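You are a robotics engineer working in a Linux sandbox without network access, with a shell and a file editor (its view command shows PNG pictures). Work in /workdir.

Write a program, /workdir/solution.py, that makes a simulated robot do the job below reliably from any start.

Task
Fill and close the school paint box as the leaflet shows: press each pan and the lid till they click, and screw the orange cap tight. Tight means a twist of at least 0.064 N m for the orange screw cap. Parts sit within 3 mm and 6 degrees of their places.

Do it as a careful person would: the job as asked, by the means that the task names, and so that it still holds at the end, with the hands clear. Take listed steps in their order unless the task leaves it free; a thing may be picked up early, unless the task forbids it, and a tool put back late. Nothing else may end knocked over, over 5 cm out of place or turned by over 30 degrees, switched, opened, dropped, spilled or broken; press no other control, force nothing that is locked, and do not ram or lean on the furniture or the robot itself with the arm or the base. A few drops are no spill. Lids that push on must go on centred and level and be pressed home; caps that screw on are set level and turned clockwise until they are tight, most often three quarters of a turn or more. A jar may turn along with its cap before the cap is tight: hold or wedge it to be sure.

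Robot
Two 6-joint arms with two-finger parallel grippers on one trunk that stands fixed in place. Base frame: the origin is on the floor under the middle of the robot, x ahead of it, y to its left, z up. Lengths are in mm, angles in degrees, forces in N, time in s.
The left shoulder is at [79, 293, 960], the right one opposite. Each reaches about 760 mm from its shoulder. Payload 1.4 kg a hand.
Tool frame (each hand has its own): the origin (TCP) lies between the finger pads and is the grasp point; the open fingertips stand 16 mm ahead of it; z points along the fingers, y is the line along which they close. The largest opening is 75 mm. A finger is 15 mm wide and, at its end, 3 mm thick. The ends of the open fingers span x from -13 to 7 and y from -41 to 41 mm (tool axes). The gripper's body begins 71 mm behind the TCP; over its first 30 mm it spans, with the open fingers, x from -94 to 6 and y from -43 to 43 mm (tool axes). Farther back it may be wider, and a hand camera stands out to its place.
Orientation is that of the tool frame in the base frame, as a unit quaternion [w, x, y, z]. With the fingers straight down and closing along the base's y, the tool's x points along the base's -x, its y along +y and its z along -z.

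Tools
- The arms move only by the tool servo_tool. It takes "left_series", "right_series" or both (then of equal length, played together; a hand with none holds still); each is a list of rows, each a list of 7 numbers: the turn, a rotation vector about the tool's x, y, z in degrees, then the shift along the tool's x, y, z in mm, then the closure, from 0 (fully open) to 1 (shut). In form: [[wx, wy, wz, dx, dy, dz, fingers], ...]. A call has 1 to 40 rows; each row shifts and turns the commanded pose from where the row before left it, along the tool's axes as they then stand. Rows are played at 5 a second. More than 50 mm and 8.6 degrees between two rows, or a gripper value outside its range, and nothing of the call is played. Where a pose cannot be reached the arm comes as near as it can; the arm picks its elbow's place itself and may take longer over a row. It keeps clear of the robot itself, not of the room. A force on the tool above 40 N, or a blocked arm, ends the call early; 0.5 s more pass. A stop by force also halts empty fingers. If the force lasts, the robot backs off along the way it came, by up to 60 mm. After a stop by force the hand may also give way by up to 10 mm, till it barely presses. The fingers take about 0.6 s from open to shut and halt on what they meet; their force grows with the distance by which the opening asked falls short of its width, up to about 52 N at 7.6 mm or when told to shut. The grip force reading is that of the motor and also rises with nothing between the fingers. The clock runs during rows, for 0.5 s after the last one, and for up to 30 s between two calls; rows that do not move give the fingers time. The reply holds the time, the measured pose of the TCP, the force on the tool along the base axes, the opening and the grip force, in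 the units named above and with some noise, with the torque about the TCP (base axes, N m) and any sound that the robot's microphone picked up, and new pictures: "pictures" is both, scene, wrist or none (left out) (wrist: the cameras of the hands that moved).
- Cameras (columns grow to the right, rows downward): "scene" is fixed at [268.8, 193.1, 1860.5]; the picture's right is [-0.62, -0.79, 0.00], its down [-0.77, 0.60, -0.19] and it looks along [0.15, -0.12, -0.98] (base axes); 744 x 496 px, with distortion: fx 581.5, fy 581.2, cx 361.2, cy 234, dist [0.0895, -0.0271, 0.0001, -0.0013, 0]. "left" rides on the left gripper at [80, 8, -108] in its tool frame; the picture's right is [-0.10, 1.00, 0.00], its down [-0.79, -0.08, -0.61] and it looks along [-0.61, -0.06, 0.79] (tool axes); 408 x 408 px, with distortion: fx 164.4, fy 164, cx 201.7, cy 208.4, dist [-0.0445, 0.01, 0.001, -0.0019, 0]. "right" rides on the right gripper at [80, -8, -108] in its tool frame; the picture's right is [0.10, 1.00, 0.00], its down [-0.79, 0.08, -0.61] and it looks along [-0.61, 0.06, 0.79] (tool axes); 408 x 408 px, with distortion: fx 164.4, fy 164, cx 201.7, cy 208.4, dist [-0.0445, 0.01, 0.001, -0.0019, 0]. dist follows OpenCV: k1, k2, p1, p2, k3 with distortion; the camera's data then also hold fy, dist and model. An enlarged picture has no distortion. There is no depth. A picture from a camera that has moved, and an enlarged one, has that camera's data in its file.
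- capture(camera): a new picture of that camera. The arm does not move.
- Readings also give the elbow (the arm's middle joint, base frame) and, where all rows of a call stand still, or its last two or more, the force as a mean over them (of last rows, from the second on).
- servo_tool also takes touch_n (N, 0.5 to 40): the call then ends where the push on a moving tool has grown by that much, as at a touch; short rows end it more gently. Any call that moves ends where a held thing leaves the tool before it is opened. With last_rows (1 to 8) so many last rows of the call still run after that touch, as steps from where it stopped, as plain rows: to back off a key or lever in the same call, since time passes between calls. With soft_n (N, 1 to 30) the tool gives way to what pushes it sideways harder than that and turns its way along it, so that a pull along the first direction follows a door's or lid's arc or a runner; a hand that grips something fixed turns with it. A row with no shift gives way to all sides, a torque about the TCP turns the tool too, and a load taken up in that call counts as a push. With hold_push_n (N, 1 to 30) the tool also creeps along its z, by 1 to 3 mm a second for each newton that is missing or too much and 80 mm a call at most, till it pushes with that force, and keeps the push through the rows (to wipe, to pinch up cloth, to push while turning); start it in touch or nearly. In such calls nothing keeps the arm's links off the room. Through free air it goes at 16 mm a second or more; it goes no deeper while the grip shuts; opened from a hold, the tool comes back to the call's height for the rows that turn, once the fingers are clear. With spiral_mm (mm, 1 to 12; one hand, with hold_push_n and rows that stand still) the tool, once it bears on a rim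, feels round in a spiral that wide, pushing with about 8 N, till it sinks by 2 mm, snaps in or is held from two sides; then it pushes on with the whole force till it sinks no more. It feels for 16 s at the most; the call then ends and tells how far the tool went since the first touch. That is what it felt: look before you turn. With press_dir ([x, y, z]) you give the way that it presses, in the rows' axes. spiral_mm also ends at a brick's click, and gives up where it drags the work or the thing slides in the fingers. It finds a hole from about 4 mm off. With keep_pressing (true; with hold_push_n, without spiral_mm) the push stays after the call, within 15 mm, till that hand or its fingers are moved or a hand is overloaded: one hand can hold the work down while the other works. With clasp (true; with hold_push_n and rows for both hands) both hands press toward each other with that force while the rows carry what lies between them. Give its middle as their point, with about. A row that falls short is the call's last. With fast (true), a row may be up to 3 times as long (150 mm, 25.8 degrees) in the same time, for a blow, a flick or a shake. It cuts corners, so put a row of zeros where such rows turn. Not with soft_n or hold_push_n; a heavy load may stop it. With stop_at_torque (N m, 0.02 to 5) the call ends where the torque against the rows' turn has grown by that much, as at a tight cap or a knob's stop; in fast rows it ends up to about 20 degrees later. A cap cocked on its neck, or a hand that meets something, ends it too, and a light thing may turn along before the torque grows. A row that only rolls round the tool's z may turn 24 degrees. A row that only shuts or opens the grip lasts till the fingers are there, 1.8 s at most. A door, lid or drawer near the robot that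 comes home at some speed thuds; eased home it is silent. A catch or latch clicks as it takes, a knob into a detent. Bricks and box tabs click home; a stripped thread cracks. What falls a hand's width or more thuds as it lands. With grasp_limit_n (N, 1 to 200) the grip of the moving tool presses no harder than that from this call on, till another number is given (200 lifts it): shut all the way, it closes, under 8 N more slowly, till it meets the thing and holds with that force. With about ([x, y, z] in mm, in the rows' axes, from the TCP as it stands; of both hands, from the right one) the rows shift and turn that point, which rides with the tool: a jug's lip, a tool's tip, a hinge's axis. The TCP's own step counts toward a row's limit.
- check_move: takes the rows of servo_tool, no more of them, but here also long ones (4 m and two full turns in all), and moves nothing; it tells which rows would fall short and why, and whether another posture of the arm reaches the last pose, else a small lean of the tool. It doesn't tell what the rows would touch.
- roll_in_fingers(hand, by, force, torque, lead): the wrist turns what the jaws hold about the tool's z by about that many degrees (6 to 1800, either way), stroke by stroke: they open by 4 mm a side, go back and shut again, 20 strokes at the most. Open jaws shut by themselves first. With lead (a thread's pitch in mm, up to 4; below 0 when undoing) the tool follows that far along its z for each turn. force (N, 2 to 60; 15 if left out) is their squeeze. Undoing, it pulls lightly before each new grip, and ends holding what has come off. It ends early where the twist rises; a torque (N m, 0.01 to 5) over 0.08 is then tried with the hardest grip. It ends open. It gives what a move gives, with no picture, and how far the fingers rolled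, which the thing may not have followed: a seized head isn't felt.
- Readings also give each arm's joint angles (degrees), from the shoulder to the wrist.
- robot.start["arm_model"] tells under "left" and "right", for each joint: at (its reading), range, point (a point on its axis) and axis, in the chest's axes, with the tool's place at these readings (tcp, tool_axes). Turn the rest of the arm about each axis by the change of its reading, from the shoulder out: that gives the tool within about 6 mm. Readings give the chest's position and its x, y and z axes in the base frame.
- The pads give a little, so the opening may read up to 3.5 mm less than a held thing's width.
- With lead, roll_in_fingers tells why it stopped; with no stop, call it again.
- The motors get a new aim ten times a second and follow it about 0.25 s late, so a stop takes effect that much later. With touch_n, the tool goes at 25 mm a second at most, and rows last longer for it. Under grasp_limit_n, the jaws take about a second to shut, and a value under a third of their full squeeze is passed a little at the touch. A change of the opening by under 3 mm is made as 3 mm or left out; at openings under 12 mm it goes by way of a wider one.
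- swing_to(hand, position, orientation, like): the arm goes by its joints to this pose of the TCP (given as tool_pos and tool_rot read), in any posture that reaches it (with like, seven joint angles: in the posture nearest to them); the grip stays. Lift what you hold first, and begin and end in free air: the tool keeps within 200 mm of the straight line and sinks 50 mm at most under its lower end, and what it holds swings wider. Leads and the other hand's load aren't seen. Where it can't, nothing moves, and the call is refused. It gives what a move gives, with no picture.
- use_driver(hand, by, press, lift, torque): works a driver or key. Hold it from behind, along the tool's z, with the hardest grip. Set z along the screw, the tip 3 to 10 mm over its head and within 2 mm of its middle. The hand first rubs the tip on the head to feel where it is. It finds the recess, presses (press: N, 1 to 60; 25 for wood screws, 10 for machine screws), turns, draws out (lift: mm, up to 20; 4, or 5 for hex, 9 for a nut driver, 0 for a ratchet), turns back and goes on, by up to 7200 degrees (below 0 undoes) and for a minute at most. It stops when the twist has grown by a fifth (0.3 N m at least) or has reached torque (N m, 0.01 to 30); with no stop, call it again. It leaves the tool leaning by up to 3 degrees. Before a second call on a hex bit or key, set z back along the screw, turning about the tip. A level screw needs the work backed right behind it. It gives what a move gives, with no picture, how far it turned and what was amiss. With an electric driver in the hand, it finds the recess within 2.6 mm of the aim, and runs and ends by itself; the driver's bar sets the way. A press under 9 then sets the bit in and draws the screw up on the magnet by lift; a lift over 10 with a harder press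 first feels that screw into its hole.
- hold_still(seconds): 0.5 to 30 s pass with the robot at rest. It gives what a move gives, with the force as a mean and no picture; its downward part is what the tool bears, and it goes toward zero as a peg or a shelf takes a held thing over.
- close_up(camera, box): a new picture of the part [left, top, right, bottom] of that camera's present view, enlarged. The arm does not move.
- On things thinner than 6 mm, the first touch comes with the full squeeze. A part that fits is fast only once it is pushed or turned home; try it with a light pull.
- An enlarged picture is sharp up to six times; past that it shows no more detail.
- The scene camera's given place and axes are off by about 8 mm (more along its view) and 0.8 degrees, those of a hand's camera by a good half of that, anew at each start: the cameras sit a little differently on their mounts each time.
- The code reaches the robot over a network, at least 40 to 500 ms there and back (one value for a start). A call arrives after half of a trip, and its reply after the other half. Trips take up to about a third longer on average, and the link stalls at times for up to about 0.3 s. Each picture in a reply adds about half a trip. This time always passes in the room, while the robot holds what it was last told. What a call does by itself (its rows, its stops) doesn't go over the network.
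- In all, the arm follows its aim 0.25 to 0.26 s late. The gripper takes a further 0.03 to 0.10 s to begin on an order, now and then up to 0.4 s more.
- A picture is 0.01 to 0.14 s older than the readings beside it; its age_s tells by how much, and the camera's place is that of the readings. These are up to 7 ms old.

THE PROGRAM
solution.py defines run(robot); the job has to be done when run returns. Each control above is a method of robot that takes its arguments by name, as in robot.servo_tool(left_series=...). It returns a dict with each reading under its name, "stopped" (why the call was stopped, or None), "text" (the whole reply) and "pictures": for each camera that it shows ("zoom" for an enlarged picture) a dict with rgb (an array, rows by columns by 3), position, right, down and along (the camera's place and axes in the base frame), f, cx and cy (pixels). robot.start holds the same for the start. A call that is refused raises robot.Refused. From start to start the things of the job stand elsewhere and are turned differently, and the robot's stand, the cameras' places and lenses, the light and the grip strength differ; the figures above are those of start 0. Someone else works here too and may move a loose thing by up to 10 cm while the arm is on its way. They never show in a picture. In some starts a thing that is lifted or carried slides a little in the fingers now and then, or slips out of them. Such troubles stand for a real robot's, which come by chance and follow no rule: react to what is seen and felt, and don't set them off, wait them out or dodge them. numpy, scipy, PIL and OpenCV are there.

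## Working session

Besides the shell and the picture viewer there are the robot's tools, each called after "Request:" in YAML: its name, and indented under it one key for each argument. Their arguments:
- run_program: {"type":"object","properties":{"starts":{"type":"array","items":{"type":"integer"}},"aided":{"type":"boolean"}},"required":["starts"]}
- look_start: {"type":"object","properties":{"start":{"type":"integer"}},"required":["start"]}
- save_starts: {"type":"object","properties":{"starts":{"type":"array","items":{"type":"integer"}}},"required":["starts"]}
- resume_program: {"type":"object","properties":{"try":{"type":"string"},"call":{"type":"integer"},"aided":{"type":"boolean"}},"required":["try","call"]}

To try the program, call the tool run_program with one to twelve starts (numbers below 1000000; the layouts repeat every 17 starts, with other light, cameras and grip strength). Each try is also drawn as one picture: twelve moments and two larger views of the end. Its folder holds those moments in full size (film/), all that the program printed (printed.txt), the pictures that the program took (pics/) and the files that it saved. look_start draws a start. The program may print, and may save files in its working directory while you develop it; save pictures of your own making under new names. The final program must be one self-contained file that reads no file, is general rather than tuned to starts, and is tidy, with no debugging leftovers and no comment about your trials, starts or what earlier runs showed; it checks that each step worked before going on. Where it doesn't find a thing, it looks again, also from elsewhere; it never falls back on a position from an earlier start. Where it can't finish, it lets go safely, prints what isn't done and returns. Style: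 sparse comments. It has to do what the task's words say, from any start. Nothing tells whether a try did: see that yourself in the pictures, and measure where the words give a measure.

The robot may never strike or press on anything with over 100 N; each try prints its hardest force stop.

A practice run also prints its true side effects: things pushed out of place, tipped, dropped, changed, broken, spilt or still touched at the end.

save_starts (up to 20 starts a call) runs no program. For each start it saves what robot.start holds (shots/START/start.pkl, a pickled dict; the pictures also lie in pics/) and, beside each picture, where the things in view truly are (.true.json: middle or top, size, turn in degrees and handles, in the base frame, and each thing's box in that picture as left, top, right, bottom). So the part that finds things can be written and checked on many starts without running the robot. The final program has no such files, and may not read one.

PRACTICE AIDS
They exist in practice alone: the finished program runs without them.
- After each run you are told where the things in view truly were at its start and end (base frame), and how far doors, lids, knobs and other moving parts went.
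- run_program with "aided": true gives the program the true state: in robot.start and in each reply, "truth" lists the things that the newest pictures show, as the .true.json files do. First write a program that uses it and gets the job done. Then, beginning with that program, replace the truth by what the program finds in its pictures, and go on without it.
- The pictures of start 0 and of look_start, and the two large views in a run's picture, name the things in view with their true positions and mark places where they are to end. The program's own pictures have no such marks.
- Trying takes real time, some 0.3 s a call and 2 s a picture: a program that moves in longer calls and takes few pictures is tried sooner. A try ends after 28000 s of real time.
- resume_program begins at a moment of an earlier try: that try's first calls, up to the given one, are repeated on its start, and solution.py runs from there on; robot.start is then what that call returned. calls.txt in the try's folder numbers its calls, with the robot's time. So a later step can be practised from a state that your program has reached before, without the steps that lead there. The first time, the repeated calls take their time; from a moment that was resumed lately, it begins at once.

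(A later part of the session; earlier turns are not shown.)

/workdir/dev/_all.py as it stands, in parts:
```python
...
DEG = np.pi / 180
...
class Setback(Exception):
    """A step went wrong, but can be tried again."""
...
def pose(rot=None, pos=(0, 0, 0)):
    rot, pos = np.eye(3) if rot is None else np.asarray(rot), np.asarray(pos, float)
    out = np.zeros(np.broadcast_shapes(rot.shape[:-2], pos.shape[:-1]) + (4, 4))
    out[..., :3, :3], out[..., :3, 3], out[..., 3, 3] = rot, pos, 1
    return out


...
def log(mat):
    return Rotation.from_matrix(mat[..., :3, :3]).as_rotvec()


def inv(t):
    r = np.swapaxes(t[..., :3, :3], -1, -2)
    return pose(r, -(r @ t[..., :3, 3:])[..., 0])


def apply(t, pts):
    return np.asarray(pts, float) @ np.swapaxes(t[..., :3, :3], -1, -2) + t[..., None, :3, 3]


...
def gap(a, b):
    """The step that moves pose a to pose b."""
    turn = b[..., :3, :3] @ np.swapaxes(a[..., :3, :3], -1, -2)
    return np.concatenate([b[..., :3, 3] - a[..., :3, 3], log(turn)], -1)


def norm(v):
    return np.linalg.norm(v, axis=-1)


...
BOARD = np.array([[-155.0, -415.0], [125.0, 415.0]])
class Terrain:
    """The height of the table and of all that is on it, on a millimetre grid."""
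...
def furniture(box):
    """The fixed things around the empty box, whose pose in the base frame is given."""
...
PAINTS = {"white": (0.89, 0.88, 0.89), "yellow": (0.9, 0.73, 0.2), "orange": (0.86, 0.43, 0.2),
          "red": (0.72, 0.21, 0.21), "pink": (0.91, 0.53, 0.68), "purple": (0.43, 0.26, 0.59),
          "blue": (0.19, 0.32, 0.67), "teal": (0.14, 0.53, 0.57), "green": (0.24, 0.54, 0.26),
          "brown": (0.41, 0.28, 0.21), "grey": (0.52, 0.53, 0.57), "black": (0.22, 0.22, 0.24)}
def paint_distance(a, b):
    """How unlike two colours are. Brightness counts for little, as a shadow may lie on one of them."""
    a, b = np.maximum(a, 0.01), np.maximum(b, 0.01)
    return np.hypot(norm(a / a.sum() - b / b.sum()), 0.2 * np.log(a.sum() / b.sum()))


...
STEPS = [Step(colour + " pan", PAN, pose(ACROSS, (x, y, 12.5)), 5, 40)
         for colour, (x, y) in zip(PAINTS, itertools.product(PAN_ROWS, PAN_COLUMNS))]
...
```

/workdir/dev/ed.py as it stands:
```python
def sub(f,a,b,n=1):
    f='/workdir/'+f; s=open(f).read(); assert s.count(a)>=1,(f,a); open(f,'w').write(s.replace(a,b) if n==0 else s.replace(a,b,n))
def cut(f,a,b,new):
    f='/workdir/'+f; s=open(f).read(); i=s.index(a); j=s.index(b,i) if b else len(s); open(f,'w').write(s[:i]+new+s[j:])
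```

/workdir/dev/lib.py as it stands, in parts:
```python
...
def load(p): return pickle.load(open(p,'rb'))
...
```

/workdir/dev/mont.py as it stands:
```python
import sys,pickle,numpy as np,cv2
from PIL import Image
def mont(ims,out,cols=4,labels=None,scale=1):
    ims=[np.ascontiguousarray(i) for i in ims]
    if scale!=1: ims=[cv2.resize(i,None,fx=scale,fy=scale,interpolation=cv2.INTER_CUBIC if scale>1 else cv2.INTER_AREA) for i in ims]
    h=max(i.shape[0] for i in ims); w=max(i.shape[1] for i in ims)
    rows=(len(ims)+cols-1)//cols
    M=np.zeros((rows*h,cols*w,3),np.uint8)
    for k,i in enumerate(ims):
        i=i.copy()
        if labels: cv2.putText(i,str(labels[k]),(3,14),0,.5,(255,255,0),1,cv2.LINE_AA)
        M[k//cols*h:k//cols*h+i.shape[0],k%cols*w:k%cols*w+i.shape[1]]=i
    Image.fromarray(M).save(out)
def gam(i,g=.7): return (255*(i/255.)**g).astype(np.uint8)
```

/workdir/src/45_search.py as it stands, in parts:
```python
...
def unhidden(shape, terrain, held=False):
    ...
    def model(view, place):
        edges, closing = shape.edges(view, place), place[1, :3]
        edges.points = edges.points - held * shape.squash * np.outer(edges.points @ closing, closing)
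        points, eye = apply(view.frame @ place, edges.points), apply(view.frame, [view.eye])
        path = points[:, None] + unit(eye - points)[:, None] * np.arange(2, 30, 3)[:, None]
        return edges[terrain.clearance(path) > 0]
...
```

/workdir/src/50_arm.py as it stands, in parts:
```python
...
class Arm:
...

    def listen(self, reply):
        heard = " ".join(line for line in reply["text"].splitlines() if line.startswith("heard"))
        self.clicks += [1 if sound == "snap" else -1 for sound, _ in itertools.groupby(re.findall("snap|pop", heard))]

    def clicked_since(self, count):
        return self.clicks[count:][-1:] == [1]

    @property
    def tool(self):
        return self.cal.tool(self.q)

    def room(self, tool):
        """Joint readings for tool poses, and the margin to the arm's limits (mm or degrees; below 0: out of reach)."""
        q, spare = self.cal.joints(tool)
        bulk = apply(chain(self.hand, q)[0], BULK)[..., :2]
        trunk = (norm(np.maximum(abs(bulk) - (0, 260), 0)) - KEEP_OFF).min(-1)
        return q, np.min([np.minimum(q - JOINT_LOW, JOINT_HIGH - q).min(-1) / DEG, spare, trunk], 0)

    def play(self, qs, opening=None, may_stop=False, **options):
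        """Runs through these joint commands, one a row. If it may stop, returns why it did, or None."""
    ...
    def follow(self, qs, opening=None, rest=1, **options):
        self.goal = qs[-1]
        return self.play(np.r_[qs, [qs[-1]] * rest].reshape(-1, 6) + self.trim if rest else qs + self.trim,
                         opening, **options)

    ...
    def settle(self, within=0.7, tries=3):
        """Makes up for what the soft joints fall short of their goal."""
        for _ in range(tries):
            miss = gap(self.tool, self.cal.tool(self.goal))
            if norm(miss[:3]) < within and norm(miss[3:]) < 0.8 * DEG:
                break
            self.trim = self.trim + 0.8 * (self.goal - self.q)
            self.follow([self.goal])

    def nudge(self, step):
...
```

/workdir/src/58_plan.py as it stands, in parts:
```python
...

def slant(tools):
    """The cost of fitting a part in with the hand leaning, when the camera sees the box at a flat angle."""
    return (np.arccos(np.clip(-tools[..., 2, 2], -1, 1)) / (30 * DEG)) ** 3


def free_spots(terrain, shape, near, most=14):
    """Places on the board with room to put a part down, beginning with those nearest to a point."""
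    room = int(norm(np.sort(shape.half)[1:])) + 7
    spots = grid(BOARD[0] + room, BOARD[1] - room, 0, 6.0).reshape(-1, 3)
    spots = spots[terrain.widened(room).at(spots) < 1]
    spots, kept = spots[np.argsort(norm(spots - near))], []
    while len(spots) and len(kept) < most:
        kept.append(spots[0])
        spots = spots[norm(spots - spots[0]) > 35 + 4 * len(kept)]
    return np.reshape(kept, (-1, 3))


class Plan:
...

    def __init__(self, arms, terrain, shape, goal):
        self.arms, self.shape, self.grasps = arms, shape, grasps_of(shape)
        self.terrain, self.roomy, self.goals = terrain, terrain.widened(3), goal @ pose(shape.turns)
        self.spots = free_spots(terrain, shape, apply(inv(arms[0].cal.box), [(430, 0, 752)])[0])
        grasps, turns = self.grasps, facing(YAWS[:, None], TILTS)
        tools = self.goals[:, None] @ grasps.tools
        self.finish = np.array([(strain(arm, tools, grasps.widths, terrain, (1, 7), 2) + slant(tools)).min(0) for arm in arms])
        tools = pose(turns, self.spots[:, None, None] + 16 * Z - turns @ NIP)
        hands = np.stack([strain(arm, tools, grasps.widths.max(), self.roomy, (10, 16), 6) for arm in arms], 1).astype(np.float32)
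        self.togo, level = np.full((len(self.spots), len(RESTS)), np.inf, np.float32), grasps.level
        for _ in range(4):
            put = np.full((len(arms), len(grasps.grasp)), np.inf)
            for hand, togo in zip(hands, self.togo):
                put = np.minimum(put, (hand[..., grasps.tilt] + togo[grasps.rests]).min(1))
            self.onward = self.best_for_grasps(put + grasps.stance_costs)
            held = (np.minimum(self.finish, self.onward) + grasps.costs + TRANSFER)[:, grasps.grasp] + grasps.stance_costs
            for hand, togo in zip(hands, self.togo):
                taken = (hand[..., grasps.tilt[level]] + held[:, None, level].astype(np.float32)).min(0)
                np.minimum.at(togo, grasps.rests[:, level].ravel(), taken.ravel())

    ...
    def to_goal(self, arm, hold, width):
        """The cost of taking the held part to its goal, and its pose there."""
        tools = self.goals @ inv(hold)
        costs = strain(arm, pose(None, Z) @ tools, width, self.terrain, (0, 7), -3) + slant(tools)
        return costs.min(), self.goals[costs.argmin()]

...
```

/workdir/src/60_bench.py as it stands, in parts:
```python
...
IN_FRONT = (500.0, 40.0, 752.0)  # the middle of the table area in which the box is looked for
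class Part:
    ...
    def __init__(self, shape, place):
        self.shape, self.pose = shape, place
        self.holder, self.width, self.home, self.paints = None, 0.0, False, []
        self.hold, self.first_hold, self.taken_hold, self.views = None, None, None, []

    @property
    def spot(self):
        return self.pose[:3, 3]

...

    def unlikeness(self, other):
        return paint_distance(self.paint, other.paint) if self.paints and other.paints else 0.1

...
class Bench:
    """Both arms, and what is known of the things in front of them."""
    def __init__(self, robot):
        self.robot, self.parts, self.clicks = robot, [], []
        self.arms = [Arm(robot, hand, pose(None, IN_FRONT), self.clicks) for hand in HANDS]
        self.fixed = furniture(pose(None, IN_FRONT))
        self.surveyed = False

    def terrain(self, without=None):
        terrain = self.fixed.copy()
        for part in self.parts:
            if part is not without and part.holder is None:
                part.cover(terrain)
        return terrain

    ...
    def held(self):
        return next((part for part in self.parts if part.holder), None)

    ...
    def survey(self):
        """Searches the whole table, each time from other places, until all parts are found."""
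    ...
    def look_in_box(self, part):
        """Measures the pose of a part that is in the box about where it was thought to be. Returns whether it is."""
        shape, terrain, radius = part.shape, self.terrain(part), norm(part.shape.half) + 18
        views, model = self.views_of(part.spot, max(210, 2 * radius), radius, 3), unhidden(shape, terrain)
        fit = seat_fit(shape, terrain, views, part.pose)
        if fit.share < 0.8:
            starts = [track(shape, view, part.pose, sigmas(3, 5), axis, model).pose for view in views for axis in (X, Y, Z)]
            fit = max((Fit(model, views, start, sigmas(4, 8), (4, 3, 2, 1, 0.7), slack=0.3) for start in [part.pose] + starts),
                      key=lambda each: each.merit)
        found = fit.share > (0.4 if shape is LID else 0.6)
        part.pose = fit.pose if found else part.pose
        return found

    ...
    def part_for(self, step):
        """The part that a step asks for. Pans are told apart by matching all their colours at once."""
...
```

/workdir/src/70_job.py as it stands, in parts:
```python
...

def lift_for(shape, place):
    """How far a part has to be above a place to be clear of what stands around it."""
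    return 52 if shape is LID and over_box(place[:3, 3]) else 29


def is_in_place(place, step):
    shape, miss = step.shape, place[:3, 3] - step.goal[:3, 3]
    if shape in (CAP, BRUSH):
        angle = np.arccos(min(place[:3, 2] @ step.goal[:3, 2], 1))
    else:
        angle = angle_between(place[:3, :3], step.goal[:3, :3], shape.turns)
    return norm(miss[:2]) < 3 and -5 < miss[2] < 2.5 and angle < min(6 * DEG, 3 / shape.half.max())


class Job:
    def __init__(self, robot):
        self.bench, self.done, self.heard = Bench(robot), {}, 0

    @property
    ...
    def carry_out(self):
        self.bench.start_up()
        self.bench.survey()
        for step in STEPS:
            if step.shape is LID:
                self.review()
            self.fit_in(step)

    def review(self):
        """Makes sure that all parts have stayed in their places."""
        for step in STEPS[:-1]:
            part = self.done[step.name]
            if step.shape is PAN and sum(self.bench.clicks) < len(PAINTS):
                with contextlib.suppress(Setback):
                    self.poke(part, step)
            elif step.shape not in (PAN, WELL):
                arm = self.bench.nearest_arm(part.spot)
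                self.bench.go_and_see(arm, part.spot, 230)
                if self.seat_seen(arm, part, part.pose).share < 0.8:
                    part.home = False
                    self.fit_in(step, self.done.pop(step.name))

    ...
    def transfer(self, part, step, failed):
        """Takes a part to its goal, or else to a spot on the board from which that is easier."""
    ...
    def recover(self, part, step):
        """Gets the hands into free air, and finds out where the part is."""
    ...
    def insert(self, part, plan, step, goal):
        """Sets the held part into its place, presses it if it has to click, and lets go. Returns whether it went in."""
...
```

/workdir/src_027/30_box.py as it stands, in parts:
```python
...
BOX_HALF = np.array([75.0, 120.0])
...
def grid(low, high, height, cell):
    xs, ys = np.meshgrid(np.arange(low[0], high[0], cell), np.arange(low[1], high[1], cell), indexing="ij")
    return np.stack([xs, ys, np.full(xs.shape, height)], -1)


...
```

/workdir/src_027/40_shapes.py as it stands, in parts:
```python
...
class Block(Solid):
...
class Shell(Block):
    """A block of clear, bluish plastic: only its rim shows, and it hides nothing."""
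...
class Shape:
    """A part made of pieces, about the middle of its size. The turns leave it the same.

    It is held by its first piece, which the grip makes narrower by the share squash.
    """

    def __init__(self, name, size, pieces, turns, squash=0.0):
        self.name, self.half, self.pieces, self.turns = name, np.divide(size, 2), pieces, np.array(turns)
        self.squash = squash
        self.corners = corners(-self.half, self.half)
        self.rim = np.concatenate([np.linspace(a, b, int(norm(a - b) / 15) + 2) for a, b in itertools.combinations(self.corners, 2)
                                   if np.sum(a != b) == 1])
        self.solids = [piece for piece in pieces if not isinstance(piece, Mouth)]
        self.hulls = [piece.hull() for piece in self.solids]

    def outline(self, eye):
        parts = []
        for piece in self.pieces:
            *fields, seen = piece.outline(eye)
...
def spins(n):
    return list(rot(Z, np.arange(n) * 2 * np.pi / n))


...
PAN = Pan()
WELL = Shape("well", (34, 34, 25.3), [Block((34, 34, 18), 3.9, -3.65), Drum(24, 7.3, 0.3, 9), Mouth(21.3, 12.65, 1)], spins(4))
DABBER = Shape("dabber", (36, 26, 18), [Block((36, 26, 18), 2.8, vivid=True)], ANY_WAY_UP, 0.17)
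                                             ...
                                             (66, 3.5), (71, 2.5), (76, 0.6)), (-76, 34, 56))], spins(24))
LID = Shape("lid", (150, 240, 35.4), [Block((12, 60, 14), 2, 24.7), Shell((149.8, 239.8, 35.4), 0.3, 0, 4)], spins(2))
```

View /workdir/pics/a.png

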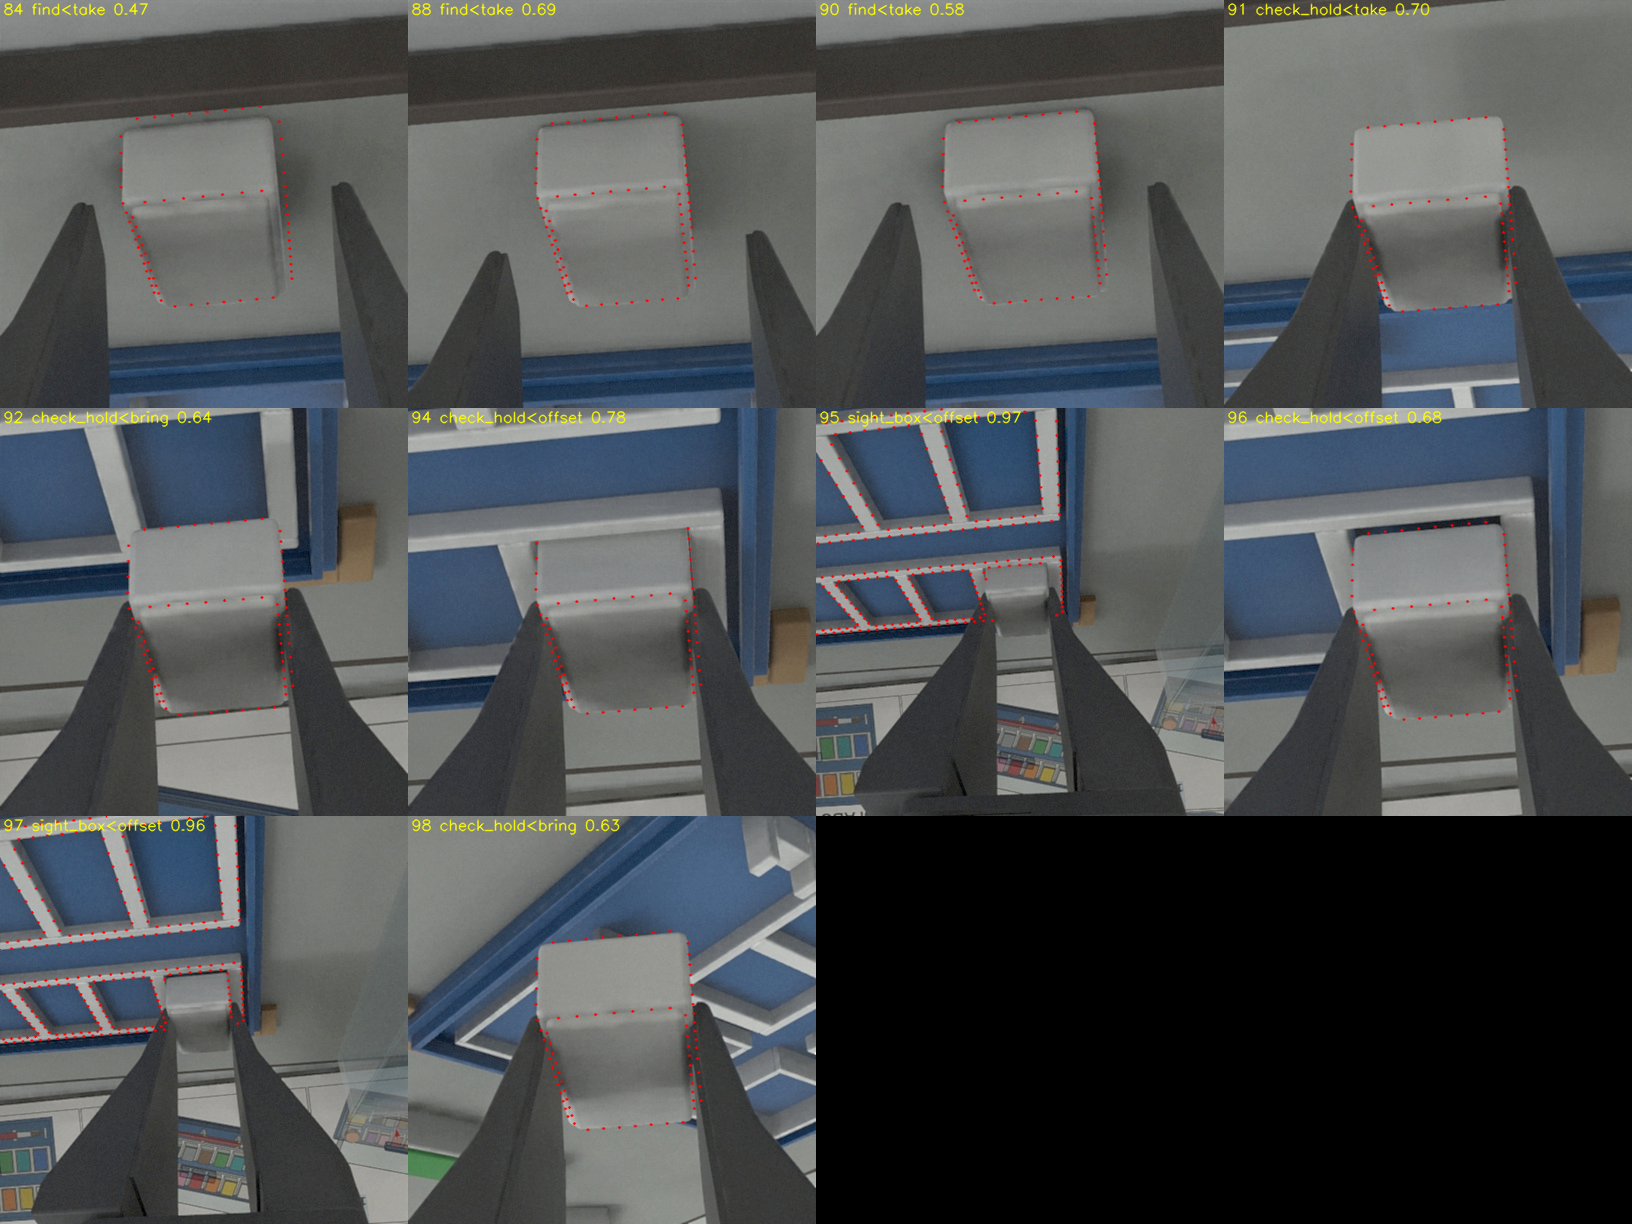

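```bash
cd /workdir && cat > dev/q8.py <<'E'
from lib import *
import collections
S=collections.defaultdict(list)
for r in sorted(glob.glob('runs/030_*/log.pkl')):
    L=load(r)
    for i,l in enumerate(L):
        if 'check_hold' in l['tag'] and 'shape' in l: S[l['shape']].append((l['share'],r[9:16],i))
    lid=[round(l['share'],2) for l in L if 'check_hold' in l['tag'] and l.get('shape')=='lid']
    print(r,lid[:22])
for k,v in S.items():
    s=np.array([x[0] for x in v]); print(k,len(s),np.quantile(s,[.01,.03,.1,.25,.5]),[x[1:] for x in v if x[0]<.3][:12] if k!='lid' else '')
E
python dev/q8.py; python - <<'E'
import pickle,glob,numpy as np
np.set_printoptions(precision=0,suppress=True)
for r in sorted(glob.glob('/workdir/runs/030_*/parts.pkl')):
    d=pickle.load(open(r,'rb')); print(r[18:25],[(n,p[:2,3]) for n,p,_ in d['parts'] if n in('lid','brush') or (p[0,3]>70 and abs(p[1,3])<200)])
E
```

```text
runs/030_start68/log.pkl [0.8, 0.55, 0.53, 0.53, 0.53, 0.57, 0.57, 0.77]
runs/030_start70/log.pkl [0.37, 0.54, 0.47, 0.68, 0.67, 0.68, 0.72, 0.72, 0.78, 0.8, 0.83, 0.84, 0.79, 0.73, 0.44, 0.67, 0.7, 0.7, 0.68, 0.69, 0.69, 0.68]
runs/030_start71/log.pkl []
runs/030_start72/log.pkl [0.67, 0.63, 0.14, 0.12, 0.12, 0.14, 0.2, 0.14, 0.12, 0.12, 0.11, 0.14, 0.18, 0.19, 0.17, 0.17, 0.17, 0.12, 0.11, 0.12, 0.1, 0.11]
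runs/030_start78/log.pkl []
runs/030_start80/log.pkl [0.76, 0.52, 0.44, 0.49, 0.5, 0.5, 0.5, 0.51]
runs/030_start81/log.pkl [0.56, 0.46, 0.43, 0.41, 0.43, 0.44, 0.47, 0.48]
runs/030_start83/log.pkl [0.66, 0.6, 0.58, 0.6, 0.6, 0.58, 0.59]
runs/030_start92/log.pkl [0.86, 0.73, 0.68, 0.67, 0.68, 0.72]
runs/030_start96/log.pkl [0.4, 0.16, 0.23, 0.2, 0.23, 0.3, 0.33, 0.3, 0.3, 0.38, 0.33, 0.38, 0.33, 0.33, 0.35, 0.3, 0.31, 0.37, 0.4, 0.27, 0.26, 0.2]
runs/030_start99/log.pkl [0.72, 0.53, 0.45, 0.47, 0.51, 0.47, 0.48, 0.51]
pan 1037 [0.4  0.59 0.68 0.78 0.87] [('start78', 91), ('start92', 186), ('start92', 189), ('start92', 191), ('start92', 193), ('start92', 195)]
well 104 [0.47 0.49 0.53 0.58 0.66] []
cap 61 [0.06 0.06 0.74 0.82 0.86] [('start96', 485), ('start96', 487), ('start96', 489)]
brush 53 [0.76 0.78 0.79 0.81 0.84] []
eraser 50 [0.54 0.57 0.62 0.69 0.72] []
dabber 79 [0.01 0.01 0.45 0.59 0.69] [('start80', 459), ('start96', 575), ('start96', 576), ('start96', 578), ('start96', 580), ('start96', 582), ('start96', 584)]
lid 269 [0.11 0.12 0.16 0.23 0.42] 
start68 [('brush', array([-76., 278.])), ('lid', array([ 41., 283.]))]
start69 [('brush', array([-75., 279.])), ('lid', array([ 41., 283.]))]
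start70 [('brush', array([-75., 280.])), ('lid', array([ 77., 366.])), ('pan', array([  74., -185.]))]
start71 [('brush', array([-75., 280.])), ('lid', array([ 56., 302.])), ('well', array([119.,  57.]))]
start72 [('brush', array([-75., 279.])), ('lid', array([ 87., 357.]))]
start78 [('brush', array([-76., 280.])), ('lid', array([ 58., 392.])), ('pan', array([ 107., -196.]))]
start80 [('brush', array([-75., 280.])), ('lid', array([ 66., 375.]))]
start81 [('brush', array([-75., 278.])), ('lid', array([ 42., 281.])), ('well', array([114., 102.]))]
start83 [('brush', array([-74., 280.])), ('lid', array([ 43., 282.]))]
start92 [('brush', array([-75., 278.])), ('lid', array([ 81., 364.])), ('cap', array([132., -31.]))]
start96 [('brush', array([-75., 281.])), ('lid', array([ 41., 283.]))]
start99 [('brush', array([-75., 279.])), ('lid', array([ 41., 282.]))]
```

```bash
cd /workdir && awk '/===== lid/,0' runs/030_start70/trace.txt | grep -v 'box [lr] \|hold \|slid\|track' | cut -c1-135 | head -75
```

```text
[2514|575] ===== lid cpu 298 [490, 490]
[2514|575] plan left at [ 76.9 366.5  18. ] w 60.0 tilt 51 cost 8.2 g [-9.1  0.  35.7] askew 0 margin 4
[2547|581]  taken 59.1 paint []
[2547|581]  bring insert [ 0.   0.  78.3] tilt 55 up [0. 0. 1.]
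[2550|581] **   !! left ['follow', 'travel', 'bring'] ['stops so far: 9, the hardest at 56 N', 'stopped in row 5 (left hand): the held 
[2550|581] ** SETBACK lid stopped in row 5 (left hand): the held thing left the tool;  follow travel bring
[2550|581]   let_go 20 [-1.9 -1.9 -1. ] [0. 0. 0.] at [ 90.4 285.  197.1] yaw -25 w 0.0
[2554|581]  look_again lid [104.4 280.3 161.7]
[2554|581]  scan 1 ['lid']
[2563|585] plan left at [ 94.7 332.1  17.7] w 60.0 tilt 49 cost 9.1 g [-13.1   0.   34.7] askew 0 margin 3
[2584|590]  taken 59.1 paint []
[2584|590]  bring insert [ 0.   0.  78.3] tilt 50 up [0. 0. 1.]
[2587|590] **   !! left ['follow', 'travel', 'bring'] ['stops so far: 9, the hardest at 56 N', 'stopped in row 5 (left hand): the held 
[2587|590] ** SETBACK lid stopped in row 5 (left hand): the held thing left the tool;  follow travel bring
[2587|590]   let_go 20 [-0.1  0.6 -0.4] [2. 1. 1.] at [103.1 273.3 181.9] yaw -23 w 0.0
[2592|590]  look_again lid [118.8 267.  148. ]
[2592|590]  scan 1 ['lid']
[2595|592]  scan 2 ['lid']
[2601|595]  scan 12 ['lid']
[2671|617] plan left at [105.5 298.1  17.8] w 60.0 tilt 48 cost 9.6 g [-13.1  -0.   34.7] askew 0 margin 1
[2675|619] ** replan
[2675|619] plan left at [105.9 299.8  18.1] w 60.0 tilt 50 cost 10.8 g [-9.4 -0.8 35.3] askew 6 margin 12
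[2700|625]  taken 59.9 paint []
[2700|625]  bring insert [ 0.   0.  78.3] tilt 56 up [0. 0. 1.]
[2715|629]   offset line_up [-0.7  0.4 -5.   0.4  0.4 -0.2] F [-1.1  0.1  0.1]
[2719|631]   offset line_up [-0.6  1.  -2.7  0.3  0.3  0.1] F [ 0.2  0.  -0.5]
[2724|633]   offset line_up [ 0.  -0.5 -0.1 -0.2 -0.2 -0.2] F [-1.1 -0.1 -0.3]
[2728|635]   offset feel_in [-2.2  0.5 -3.7  0.   0.4 -0.1] F [-1.8  0.3  0.4]
[2733|637]   offset feel_in [-1.  -0.3 -3.9  0.   0.9 -0.2] F [-0.6 -0.3  0.8]
[2738|639]   offset feel_in [ 0.2 -1.1 -3.7  0.   0.8 -0.4] F [-1.3  1.4  1.4]
[2744|641]   offset feel_in [-0.5 -0.7 -3.8 -0.   0.7 -0.1] F [-0.9  1.4  0.5]
[2750|643]   offset feel_in [-0.3 -0.4 -3.4 -0.   0.5 -0.2] F [-1.9  1.6  1.7]
[2754|645]   offset feel_in [-1.   0.5 -3.7 -0.   0.9  0.3] F [0.5 0.  0.6]
[2760|647]   offset feel_in [ 0.6 -1.  -3.8  0.   0.9  0. ] F [ 0.1 -0.3 -0.7]
[2773|650]   offset line_up [-0.8  2.5 -5.2  0.2  0.   0. ] F [-0.5  0.5  0.3]
[2778|652]   offset line_up [ 0.4  1.8  0.2  0.2 -0.1  0. ] F [ 0.1  0.7 -0.9]
[2783|654]   offset line_up [ 0.   1.7  0.   0.2 -0.2  0.2] F [-2.9  1.8  1.2]
[2787|656]   offset line_up [-1.2  0.5 -1.7  0.1  0.1  0.3] F [-0.5  0.1 -1.6]
[2794|658]   offset feel_in [-1.9  0.1 -4.2  0.2  0.5  0.2] F [ 0.  -0.9  1.5]
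[2799|660]   offset feel_in [-2.2 -1.2 -3.8 -0.   0.5 -0.2] F [-1.6  0.9  0.4]
[2805|662]   offset feel_in [-1.3 -1.9 -4.  -0.   0.8 -0.2] F [-0.8 -0.8  1.8]
[2810|664]   offset feel_in [-0.1 -1.7 -3.6 -0.   0.7 -0.2] F [-0.6  1.   0.5]
[2815|666]   offset feel_in [-1.2 -1.1 -3.4 -0.   0.7 -0.3] F [-2.1  0.9  0.3]
[2820|668]   offset feel_in [ 0.6 -0.4 -3.5 -0.   0.7  0.2] F [-0.7  0.6  0.6]
[2825|670]   offset feel_in [-1.2  1.9 -3.6  0.1  0.6  0.2] F [-1.   0.7  0.4]
[2841|673]   offset line_up [-1.5  2.2 -5.8  0.4  0.2  0.2] F [-0.9  0.3 -0.6]
[2845|675]   offset line_up [-1.1  1.  -2.3  0.4  0.1  0.1] F [-0.3 -0.6 -0.9]
[2850|677]   offset line_up [-1.1 -0.8 -0.2 -0.   0.1 -0.4] F [-1.3  0.2 -1.5]
[2854|679]   offset line_up [-0.2 -1.1  0.3 -0.1 -0.3 -0. ] F [-1.  -0.1 -1.4]
[2861|681]   offset feel_in [-2.4  0.1 -4.4  0.1  0.6  0.2] F [ 0.7  0.6 -0.1]
[2866|683]   offset feel_in [-0.3 -1.5 -4.   0.   0.8  0.5] F [ 1.9 -1.  -0.6]
[2871|685]   offset feel_in [ 0.8 -1.9 -4.2  0.1  0.8 -0. ] F [-0.9  0.6 -0.3]
[2876|687]   offset feel_in [-0.5  1.3 -4.2  0.1  0.8 -0. ] F [-0.5  0.1 -0.5]
[2881|689]   offset feel_in [ 1.4 -0.2 -4.  -0.   0.8  0.1] F [-1.1  0.1  0.2]
[2886|691]   offset feel_in [ 1.2  0.1 -3.7 -0.   0.3 -0.4] F [-1.   0.8 -0.3]
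[2891|693]   offset feel_in [-0.3  1.  -4.   0.1  0.3 -0.2] F [ 0.   0.7 -0.9]
[2895|694] **  inserted lid False [108.3 297.5  -8.6  -1.7   3.9 -23.8]
[2895|694]  bring put_down [108.3 297.5  41.7] tilt 55 up [-0.1 -0.   1. ]
[2904|695]   let_go 75.0 [-1.8 -0.7  0.7] [3. 7. 0.] at [100.4 304.6  53.7] yaw -23 w 59.9
[2910|695] plan left at [107.6 299.8  17.7] w 60.0 tilt 48 cost 12.6 g [-13.1   0.   34.7] askew 0 margin 1
[2912|697] ** SETBACK lid the part is not where it was take transfer fit_in
[2915|697]  look_again lid [107.6 299.8  17.7]
[2915|697]  scan 1 ['lid']
[2917|698]  scan 2 ['lid']
[2928|703] plan left at [105.1 301.1  17.7] w 60.0 tilt 51 cost 14.0 g [-9.4 -0.8 35.3] askew 6 margin 10
[2955|708]  taken 59.9 paint []
[2955|708]  bring insert [ 0.   0.  78.3] tilt 55 up [0. 0. 1.]
[2971|712]   offset line_up [-1.7  3.4 -5.7  0.4  0.1 -0. ] F [ 0.3  0.1 -1.1]
[2975|714]   offset line_up [ 1.   1.5 -1.6  0.4 -0.1 -0.1] F [ 0.2  0.  -1.8]
[2980|716]   offset line_up [ 0.8  1.1 -0.1  0.1  0.1  0.1] F [ 0.   0.  -0.6]
[2984|718]   offset line_up [ 0.8  0.9  0.2 -0.   0.   0.1] F [-0.7  0.4 -0.8]
[2991|720]   offset feel_in [-1.   1.  -3.8  0.   0.9  0.2] F [-1.4  0.4  0.7]
[2996|722]   offset feel_in [-0.4 -0.5 -3.6 -0.   0.8 -0.1] F [-0.9 -1.2  0.4]
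[3001|724]   offset feel_in [-1.1 -0.6 -3.8 -0.   1.  -0.3] F [-0.8 -1.3  1.4]
[3006|726]   offset feel_in [-0.3 -1.2 -3.7 -0.1  0.9 -0.2] F [-0.9  0.   1.2]
```

```bash
cd /workdir && for r in runs/030_*/trace.txt; do grep -H -A3 'held thing left\|slipped' $r | grep 'SETBACK\|look_again' | cut -c10-130; done | head -50; grep -h 'blocked\|passed its limit' runs/030_*/trace.txt | grep '\*\*   !!' | cut -c1-150 | head -40
```

```text
start70/trace.txt:[2550|581] ** SETBACK lid stopped in row 5 (left hand): the held thing left the tool;  follow travel br
start70/trace.txt-[2554|581]  look_again lid [104.4 280.3 161.7]
start70/trace.txt:[2587|590] ** SETBACK lid stopped in row 5 (left hand): the held thing left the tool;  follow travel br
start70/trace.txt-[2592|590]  look_again lid [118.8 267.  148. ]
start72/trace.txt:[2144|458] ** SETBACK lid stopped in row 5 (left hand): the held thing left the tool;  follow travel br
start72/trace.txt-[2149|458]  look_again lid [109.9 275.2 143.4]
[880|244] **   !! right ['follow', 'settle', 'take'] ['stops so far: 5, the hardest at 56 N', 'stopped in row 2 (right hand): the force on the tool pa
[2305|627] **   !! left ['follow', 'travel', 'bring'] ['stops so far: 2', 'stopped in row 10 (left hand): the arm was blocked; the commanded pose is n
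[470|97] **   !! left ['follow', 'dip', 'line_up'] ['stops so far: 1, the hardest at 40 N', 'stopped in row 7 (left hand): the force on the tool passe
```

```bash
cd /workdir && rm -rf src_030 && cp -r src src_030 && cat dev/ed.py && cat > dev/e1.py <<'E'
import sys; sys.path.insert(0,'dev')
from ed import *
J,B,P,A,S,SE='src/70_job.py','src/60_bench.py','src/58_plan.py','src/50_arm.py','src/40_shapes.py','src/45_search.py'
# shapes
sub(S,'''    It is held by its first piece, which the grip makes narrower by the share squash.
    """

    def __init__(self, name, size, pieces, turns, squash=0.0):
        self.name, self.half, self.pieces, self.turns = name, np.divide(size, 2), pieces, np.array(turns)
        self.squash = squash
''','''    It is held by its first piece, which the grip makes narrower by the share squash.
    Of its edges, the share clarity can be expected to show in a picture.
    """

    def __init__(self, name, size, pieces, turns, squash=0.0, clarity=1.0):
        self.name, self.half, self.pieces, self.turns = name, np.divide(size, 2), pieces, np.array(turns)
        self.squash, self.clarity = squash, clarity
''')
sub(S,'Block((34, 34, 18), 3.9, -3.65), Drum','Block((34, 34, 18), 3, -3.65), Drum')
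sub(S,'Shell((149.8, 239.8, 35.4), 0.3, 0, 4)], spins(2))','Shell((149.8, 239.8, 35.4), 0.3, 0, 4)], spins(2), clarity=0.64)')
sub(SE,'np.arange(2, 30, 3)[:, None]','np.arange(2, 75, 3)[:, None]')
# arm
sub(A,'''        for _ in range(tries):
            miss = gap(self.tool, self.cal.tool(self.goal))
            if norm(miss[:3]) < within and norm(miss[3:]) < 0.8 * DEG:
                break
            self.trim = self.trim + 0.8 * (self.goal - self.q)
            self.follow([self.goal])
''','''        before = np.inf
        for _ in range(tries):
            distance, angle = norm(gap(self.tool, self.cal.tool(self.goal)).reshape(2, 3))
            if distance < within and angle < 0.8 * DEG:
                break
            if distance > max(18, before - 4):
                self.goal, self.trim = self.q, np.zeros(6)
                raise Setback("something holds the arm up")
            self.trim, before = self.trim + min(0.8, 14 / distance) * (self.goal - self.q), distance
            self.follow([self.goal])
''')
# plan
sub(P,'''def slant(tools):
    """The cost of fitting a part in with the hand leaning, when the camera sees the box at a flat angle."""
    return (np.arccos(np.clip(-tools[..., 2, 2], -1, 1)) / (30 * DEG)) ** 3
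''','''def slant(tools, shape=None):
    """The cost of fitting a part in with the hand leaning, when the camera sees the box at a flat angle."""
    return (np.arccos(np.clip(-tools[..., 2, 2], -1, 1)) / DEG / (22 if shape is LID else 30)) ** 3
''')
sub(P,'''    spots = grid(BOARD[0] + room, BOARD[1] - room, 0, 6.0).reshape(-1, 3)
''','''    spots = grid(BOARD[0] + min(room, 85), BOARD[1] - (room, min(room, 85)), 0, 6.0).reshape(-1, 3)
''')
sub(P,'''    def __init__(self, arms, terrain, shape, goal):''','''    def __init__(self, arms, terrain, shape, goal, shunned):''')
sub(P,'''        self.spots = free_spots(terrain, shape, apply(inv(arms[0].cal.box), [(430, 0, 752)])[0])
''','''        ground = Terrain(np.maximum(terrain.height, shunned.height))
        self.spots = free_spots(ground, shape, apply(inv(arms[0].cal.box), [(430, 0, 752)])[0])
''')
sub(P,'(1, 7), 2) + slant(tools)).min(0)','(1, 7), 2) + slant(tools, shape)).min(0)')
sub(P,'(0, 7), -3) + slant(tools)','(0, 7), -3) + slant(tools, self.shape)')
# bench
sub(B,'''        self.hold, self.first_hold, self.taken_hold, self.views = None, None, None, []
''','''        self.hold, self.first_hold, self.taken_hold = None, None, None
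''')
sub(B,'''    def unlikeness(self, other):''','''    @property
    def looks_white(self):
        return bool(self.paints) and min(PAINTS, key=lambda name: paint_distance(self.paint, PAINTS[name])) == "white"

    def unlikeness(self, other):''')
sub(B,'''        self.fixed = furniture(pose(None, IN_FRONT))
''','''        self.fixed = furniture(pose(None, IN_FRONT))
        self.shunned = Terrain()  # where nothing is to be put down
''')
sub(B,'fit.share > (0.4 if shape is LID else 0.6)','fit.share > 0.6 * shape.clarity')
# job
cut(J,'def lift_for(','def is_in_place','''def lift_for(shape):
    """How far a part is lifted to be clear of what stands around it. A large one dips farther as the arm sags."""
    return max(29, 0.45 * norm(shape.half))


def behind_box(point):
    return point[0] > BOX_HALF[0] and abs(point[1]) < BOX_HALF[1] + 30


''')
sub(J,'''        self.bench, self.done, self.heard = Bench(robot), {}, 0
''','''        self.bench, self.done, self.heard, self.views = Bench(robot), {}, 0, []
''')
sub(J,'''        self.bench.survey()
        for step in STEPS:
''','''        self.bench.survey()
        for step in STEPS:
            if step.shape is not PAN:
                self.bring_forward(step)
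        for step in STEPS:
''')
sub(J,'''    def review(self):''','''    def bring_forward(self, step):
        """Moves a part from behind the box, where the pans would hide it, to a free spot."""
        bench, failed, doubted = self.bench, [], None
        for _ in range(4):
            part = bench.held() or bench.part_for(step)
            try:
                if doubted:
                    self.recover(doubted, step)
                elif part.holder or behind_box(part.spot):
                    self.transfer(part, step, failed, False)
                doubted = None
            except Setback:
                doubted = part

    def review(self):''')
open('/tmp/x','w')
E
python dev/e1.py; sed -n 1,30p src/30_box.py
```

```text
def sub(f,a,b,n=1):
    f='/workdir/'+f; s=open(f).read(); assert s.count(a)>=1,(f,a); open(f,'w').write(s.replace(a,b) if n==0 else s.replace(a,b,n))
def cut(f,a,b,new):
    f='/workdir/'+f; s=open(f).read(); i=s.index(a); j=s.index(b,i) if b else len(s); open(f,'w').write(s[:i]+new+s[j:])


# ---------------------------------------------------------------- the box

PAN_ROWS, PAN_COLUMNS = (42.0, -14.0), 96.0 - 28 * np.arange(6)
PAN_SLOT = (33.0, 23.0)
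FRAMES = {"well": ((39.0, -88.0, 13.1), (35.2, 35.2)),
          "dabber": ((-9.0, -88.0, 10.0), (28.0, 38.0)),
          "eraser": ((-51.0, -88.0, 9.0), (20.0, 42.0))}
BRUSH_LINE = -53.0
POSTS = [((BRUSH_LINE, y, 20.0), (16.0, 3.0)) for y in (107.5, -51.5)] + \
        [((BRUSH_LINE + side * 6.5, y, 19.0), (3.0, 6.0)) for y in (58.0, -2.0) for side in (-1, 1)]


def box_tops():
    """The top faces of the white frames, as (centre, size, 1 for a face or -1 for a hole in it)."""
    tops = [((x, 26.0, 10.0), (39.0, 173.0), 1) for x in PAN_ROWS]
    tops += [((x, y, 10.0), PAN_SLOT, -1) for x in PAN_ROWS for y in PAN_COLUMNS]
    for centre, size in FRAMES.values():
        tops += [(centre, np.add(size, 4), 1), (centre, size, -1)]
    return [(np.array(c), np.array(s), k) for c, s, k in tops + [(c, s, 1) for c, s in POSTS]]


BOX_EDGES = Edges.join([Edges.rectangle(c, s, k, 4.0, 0.5) for c, s, k in box_tops()])
BOX_HALF = np.array([75.0, 120.0])


def over_box(point, margin=0.0):
    return bool((abs(point[:2]) < BOX_HALF + margin).all())
```

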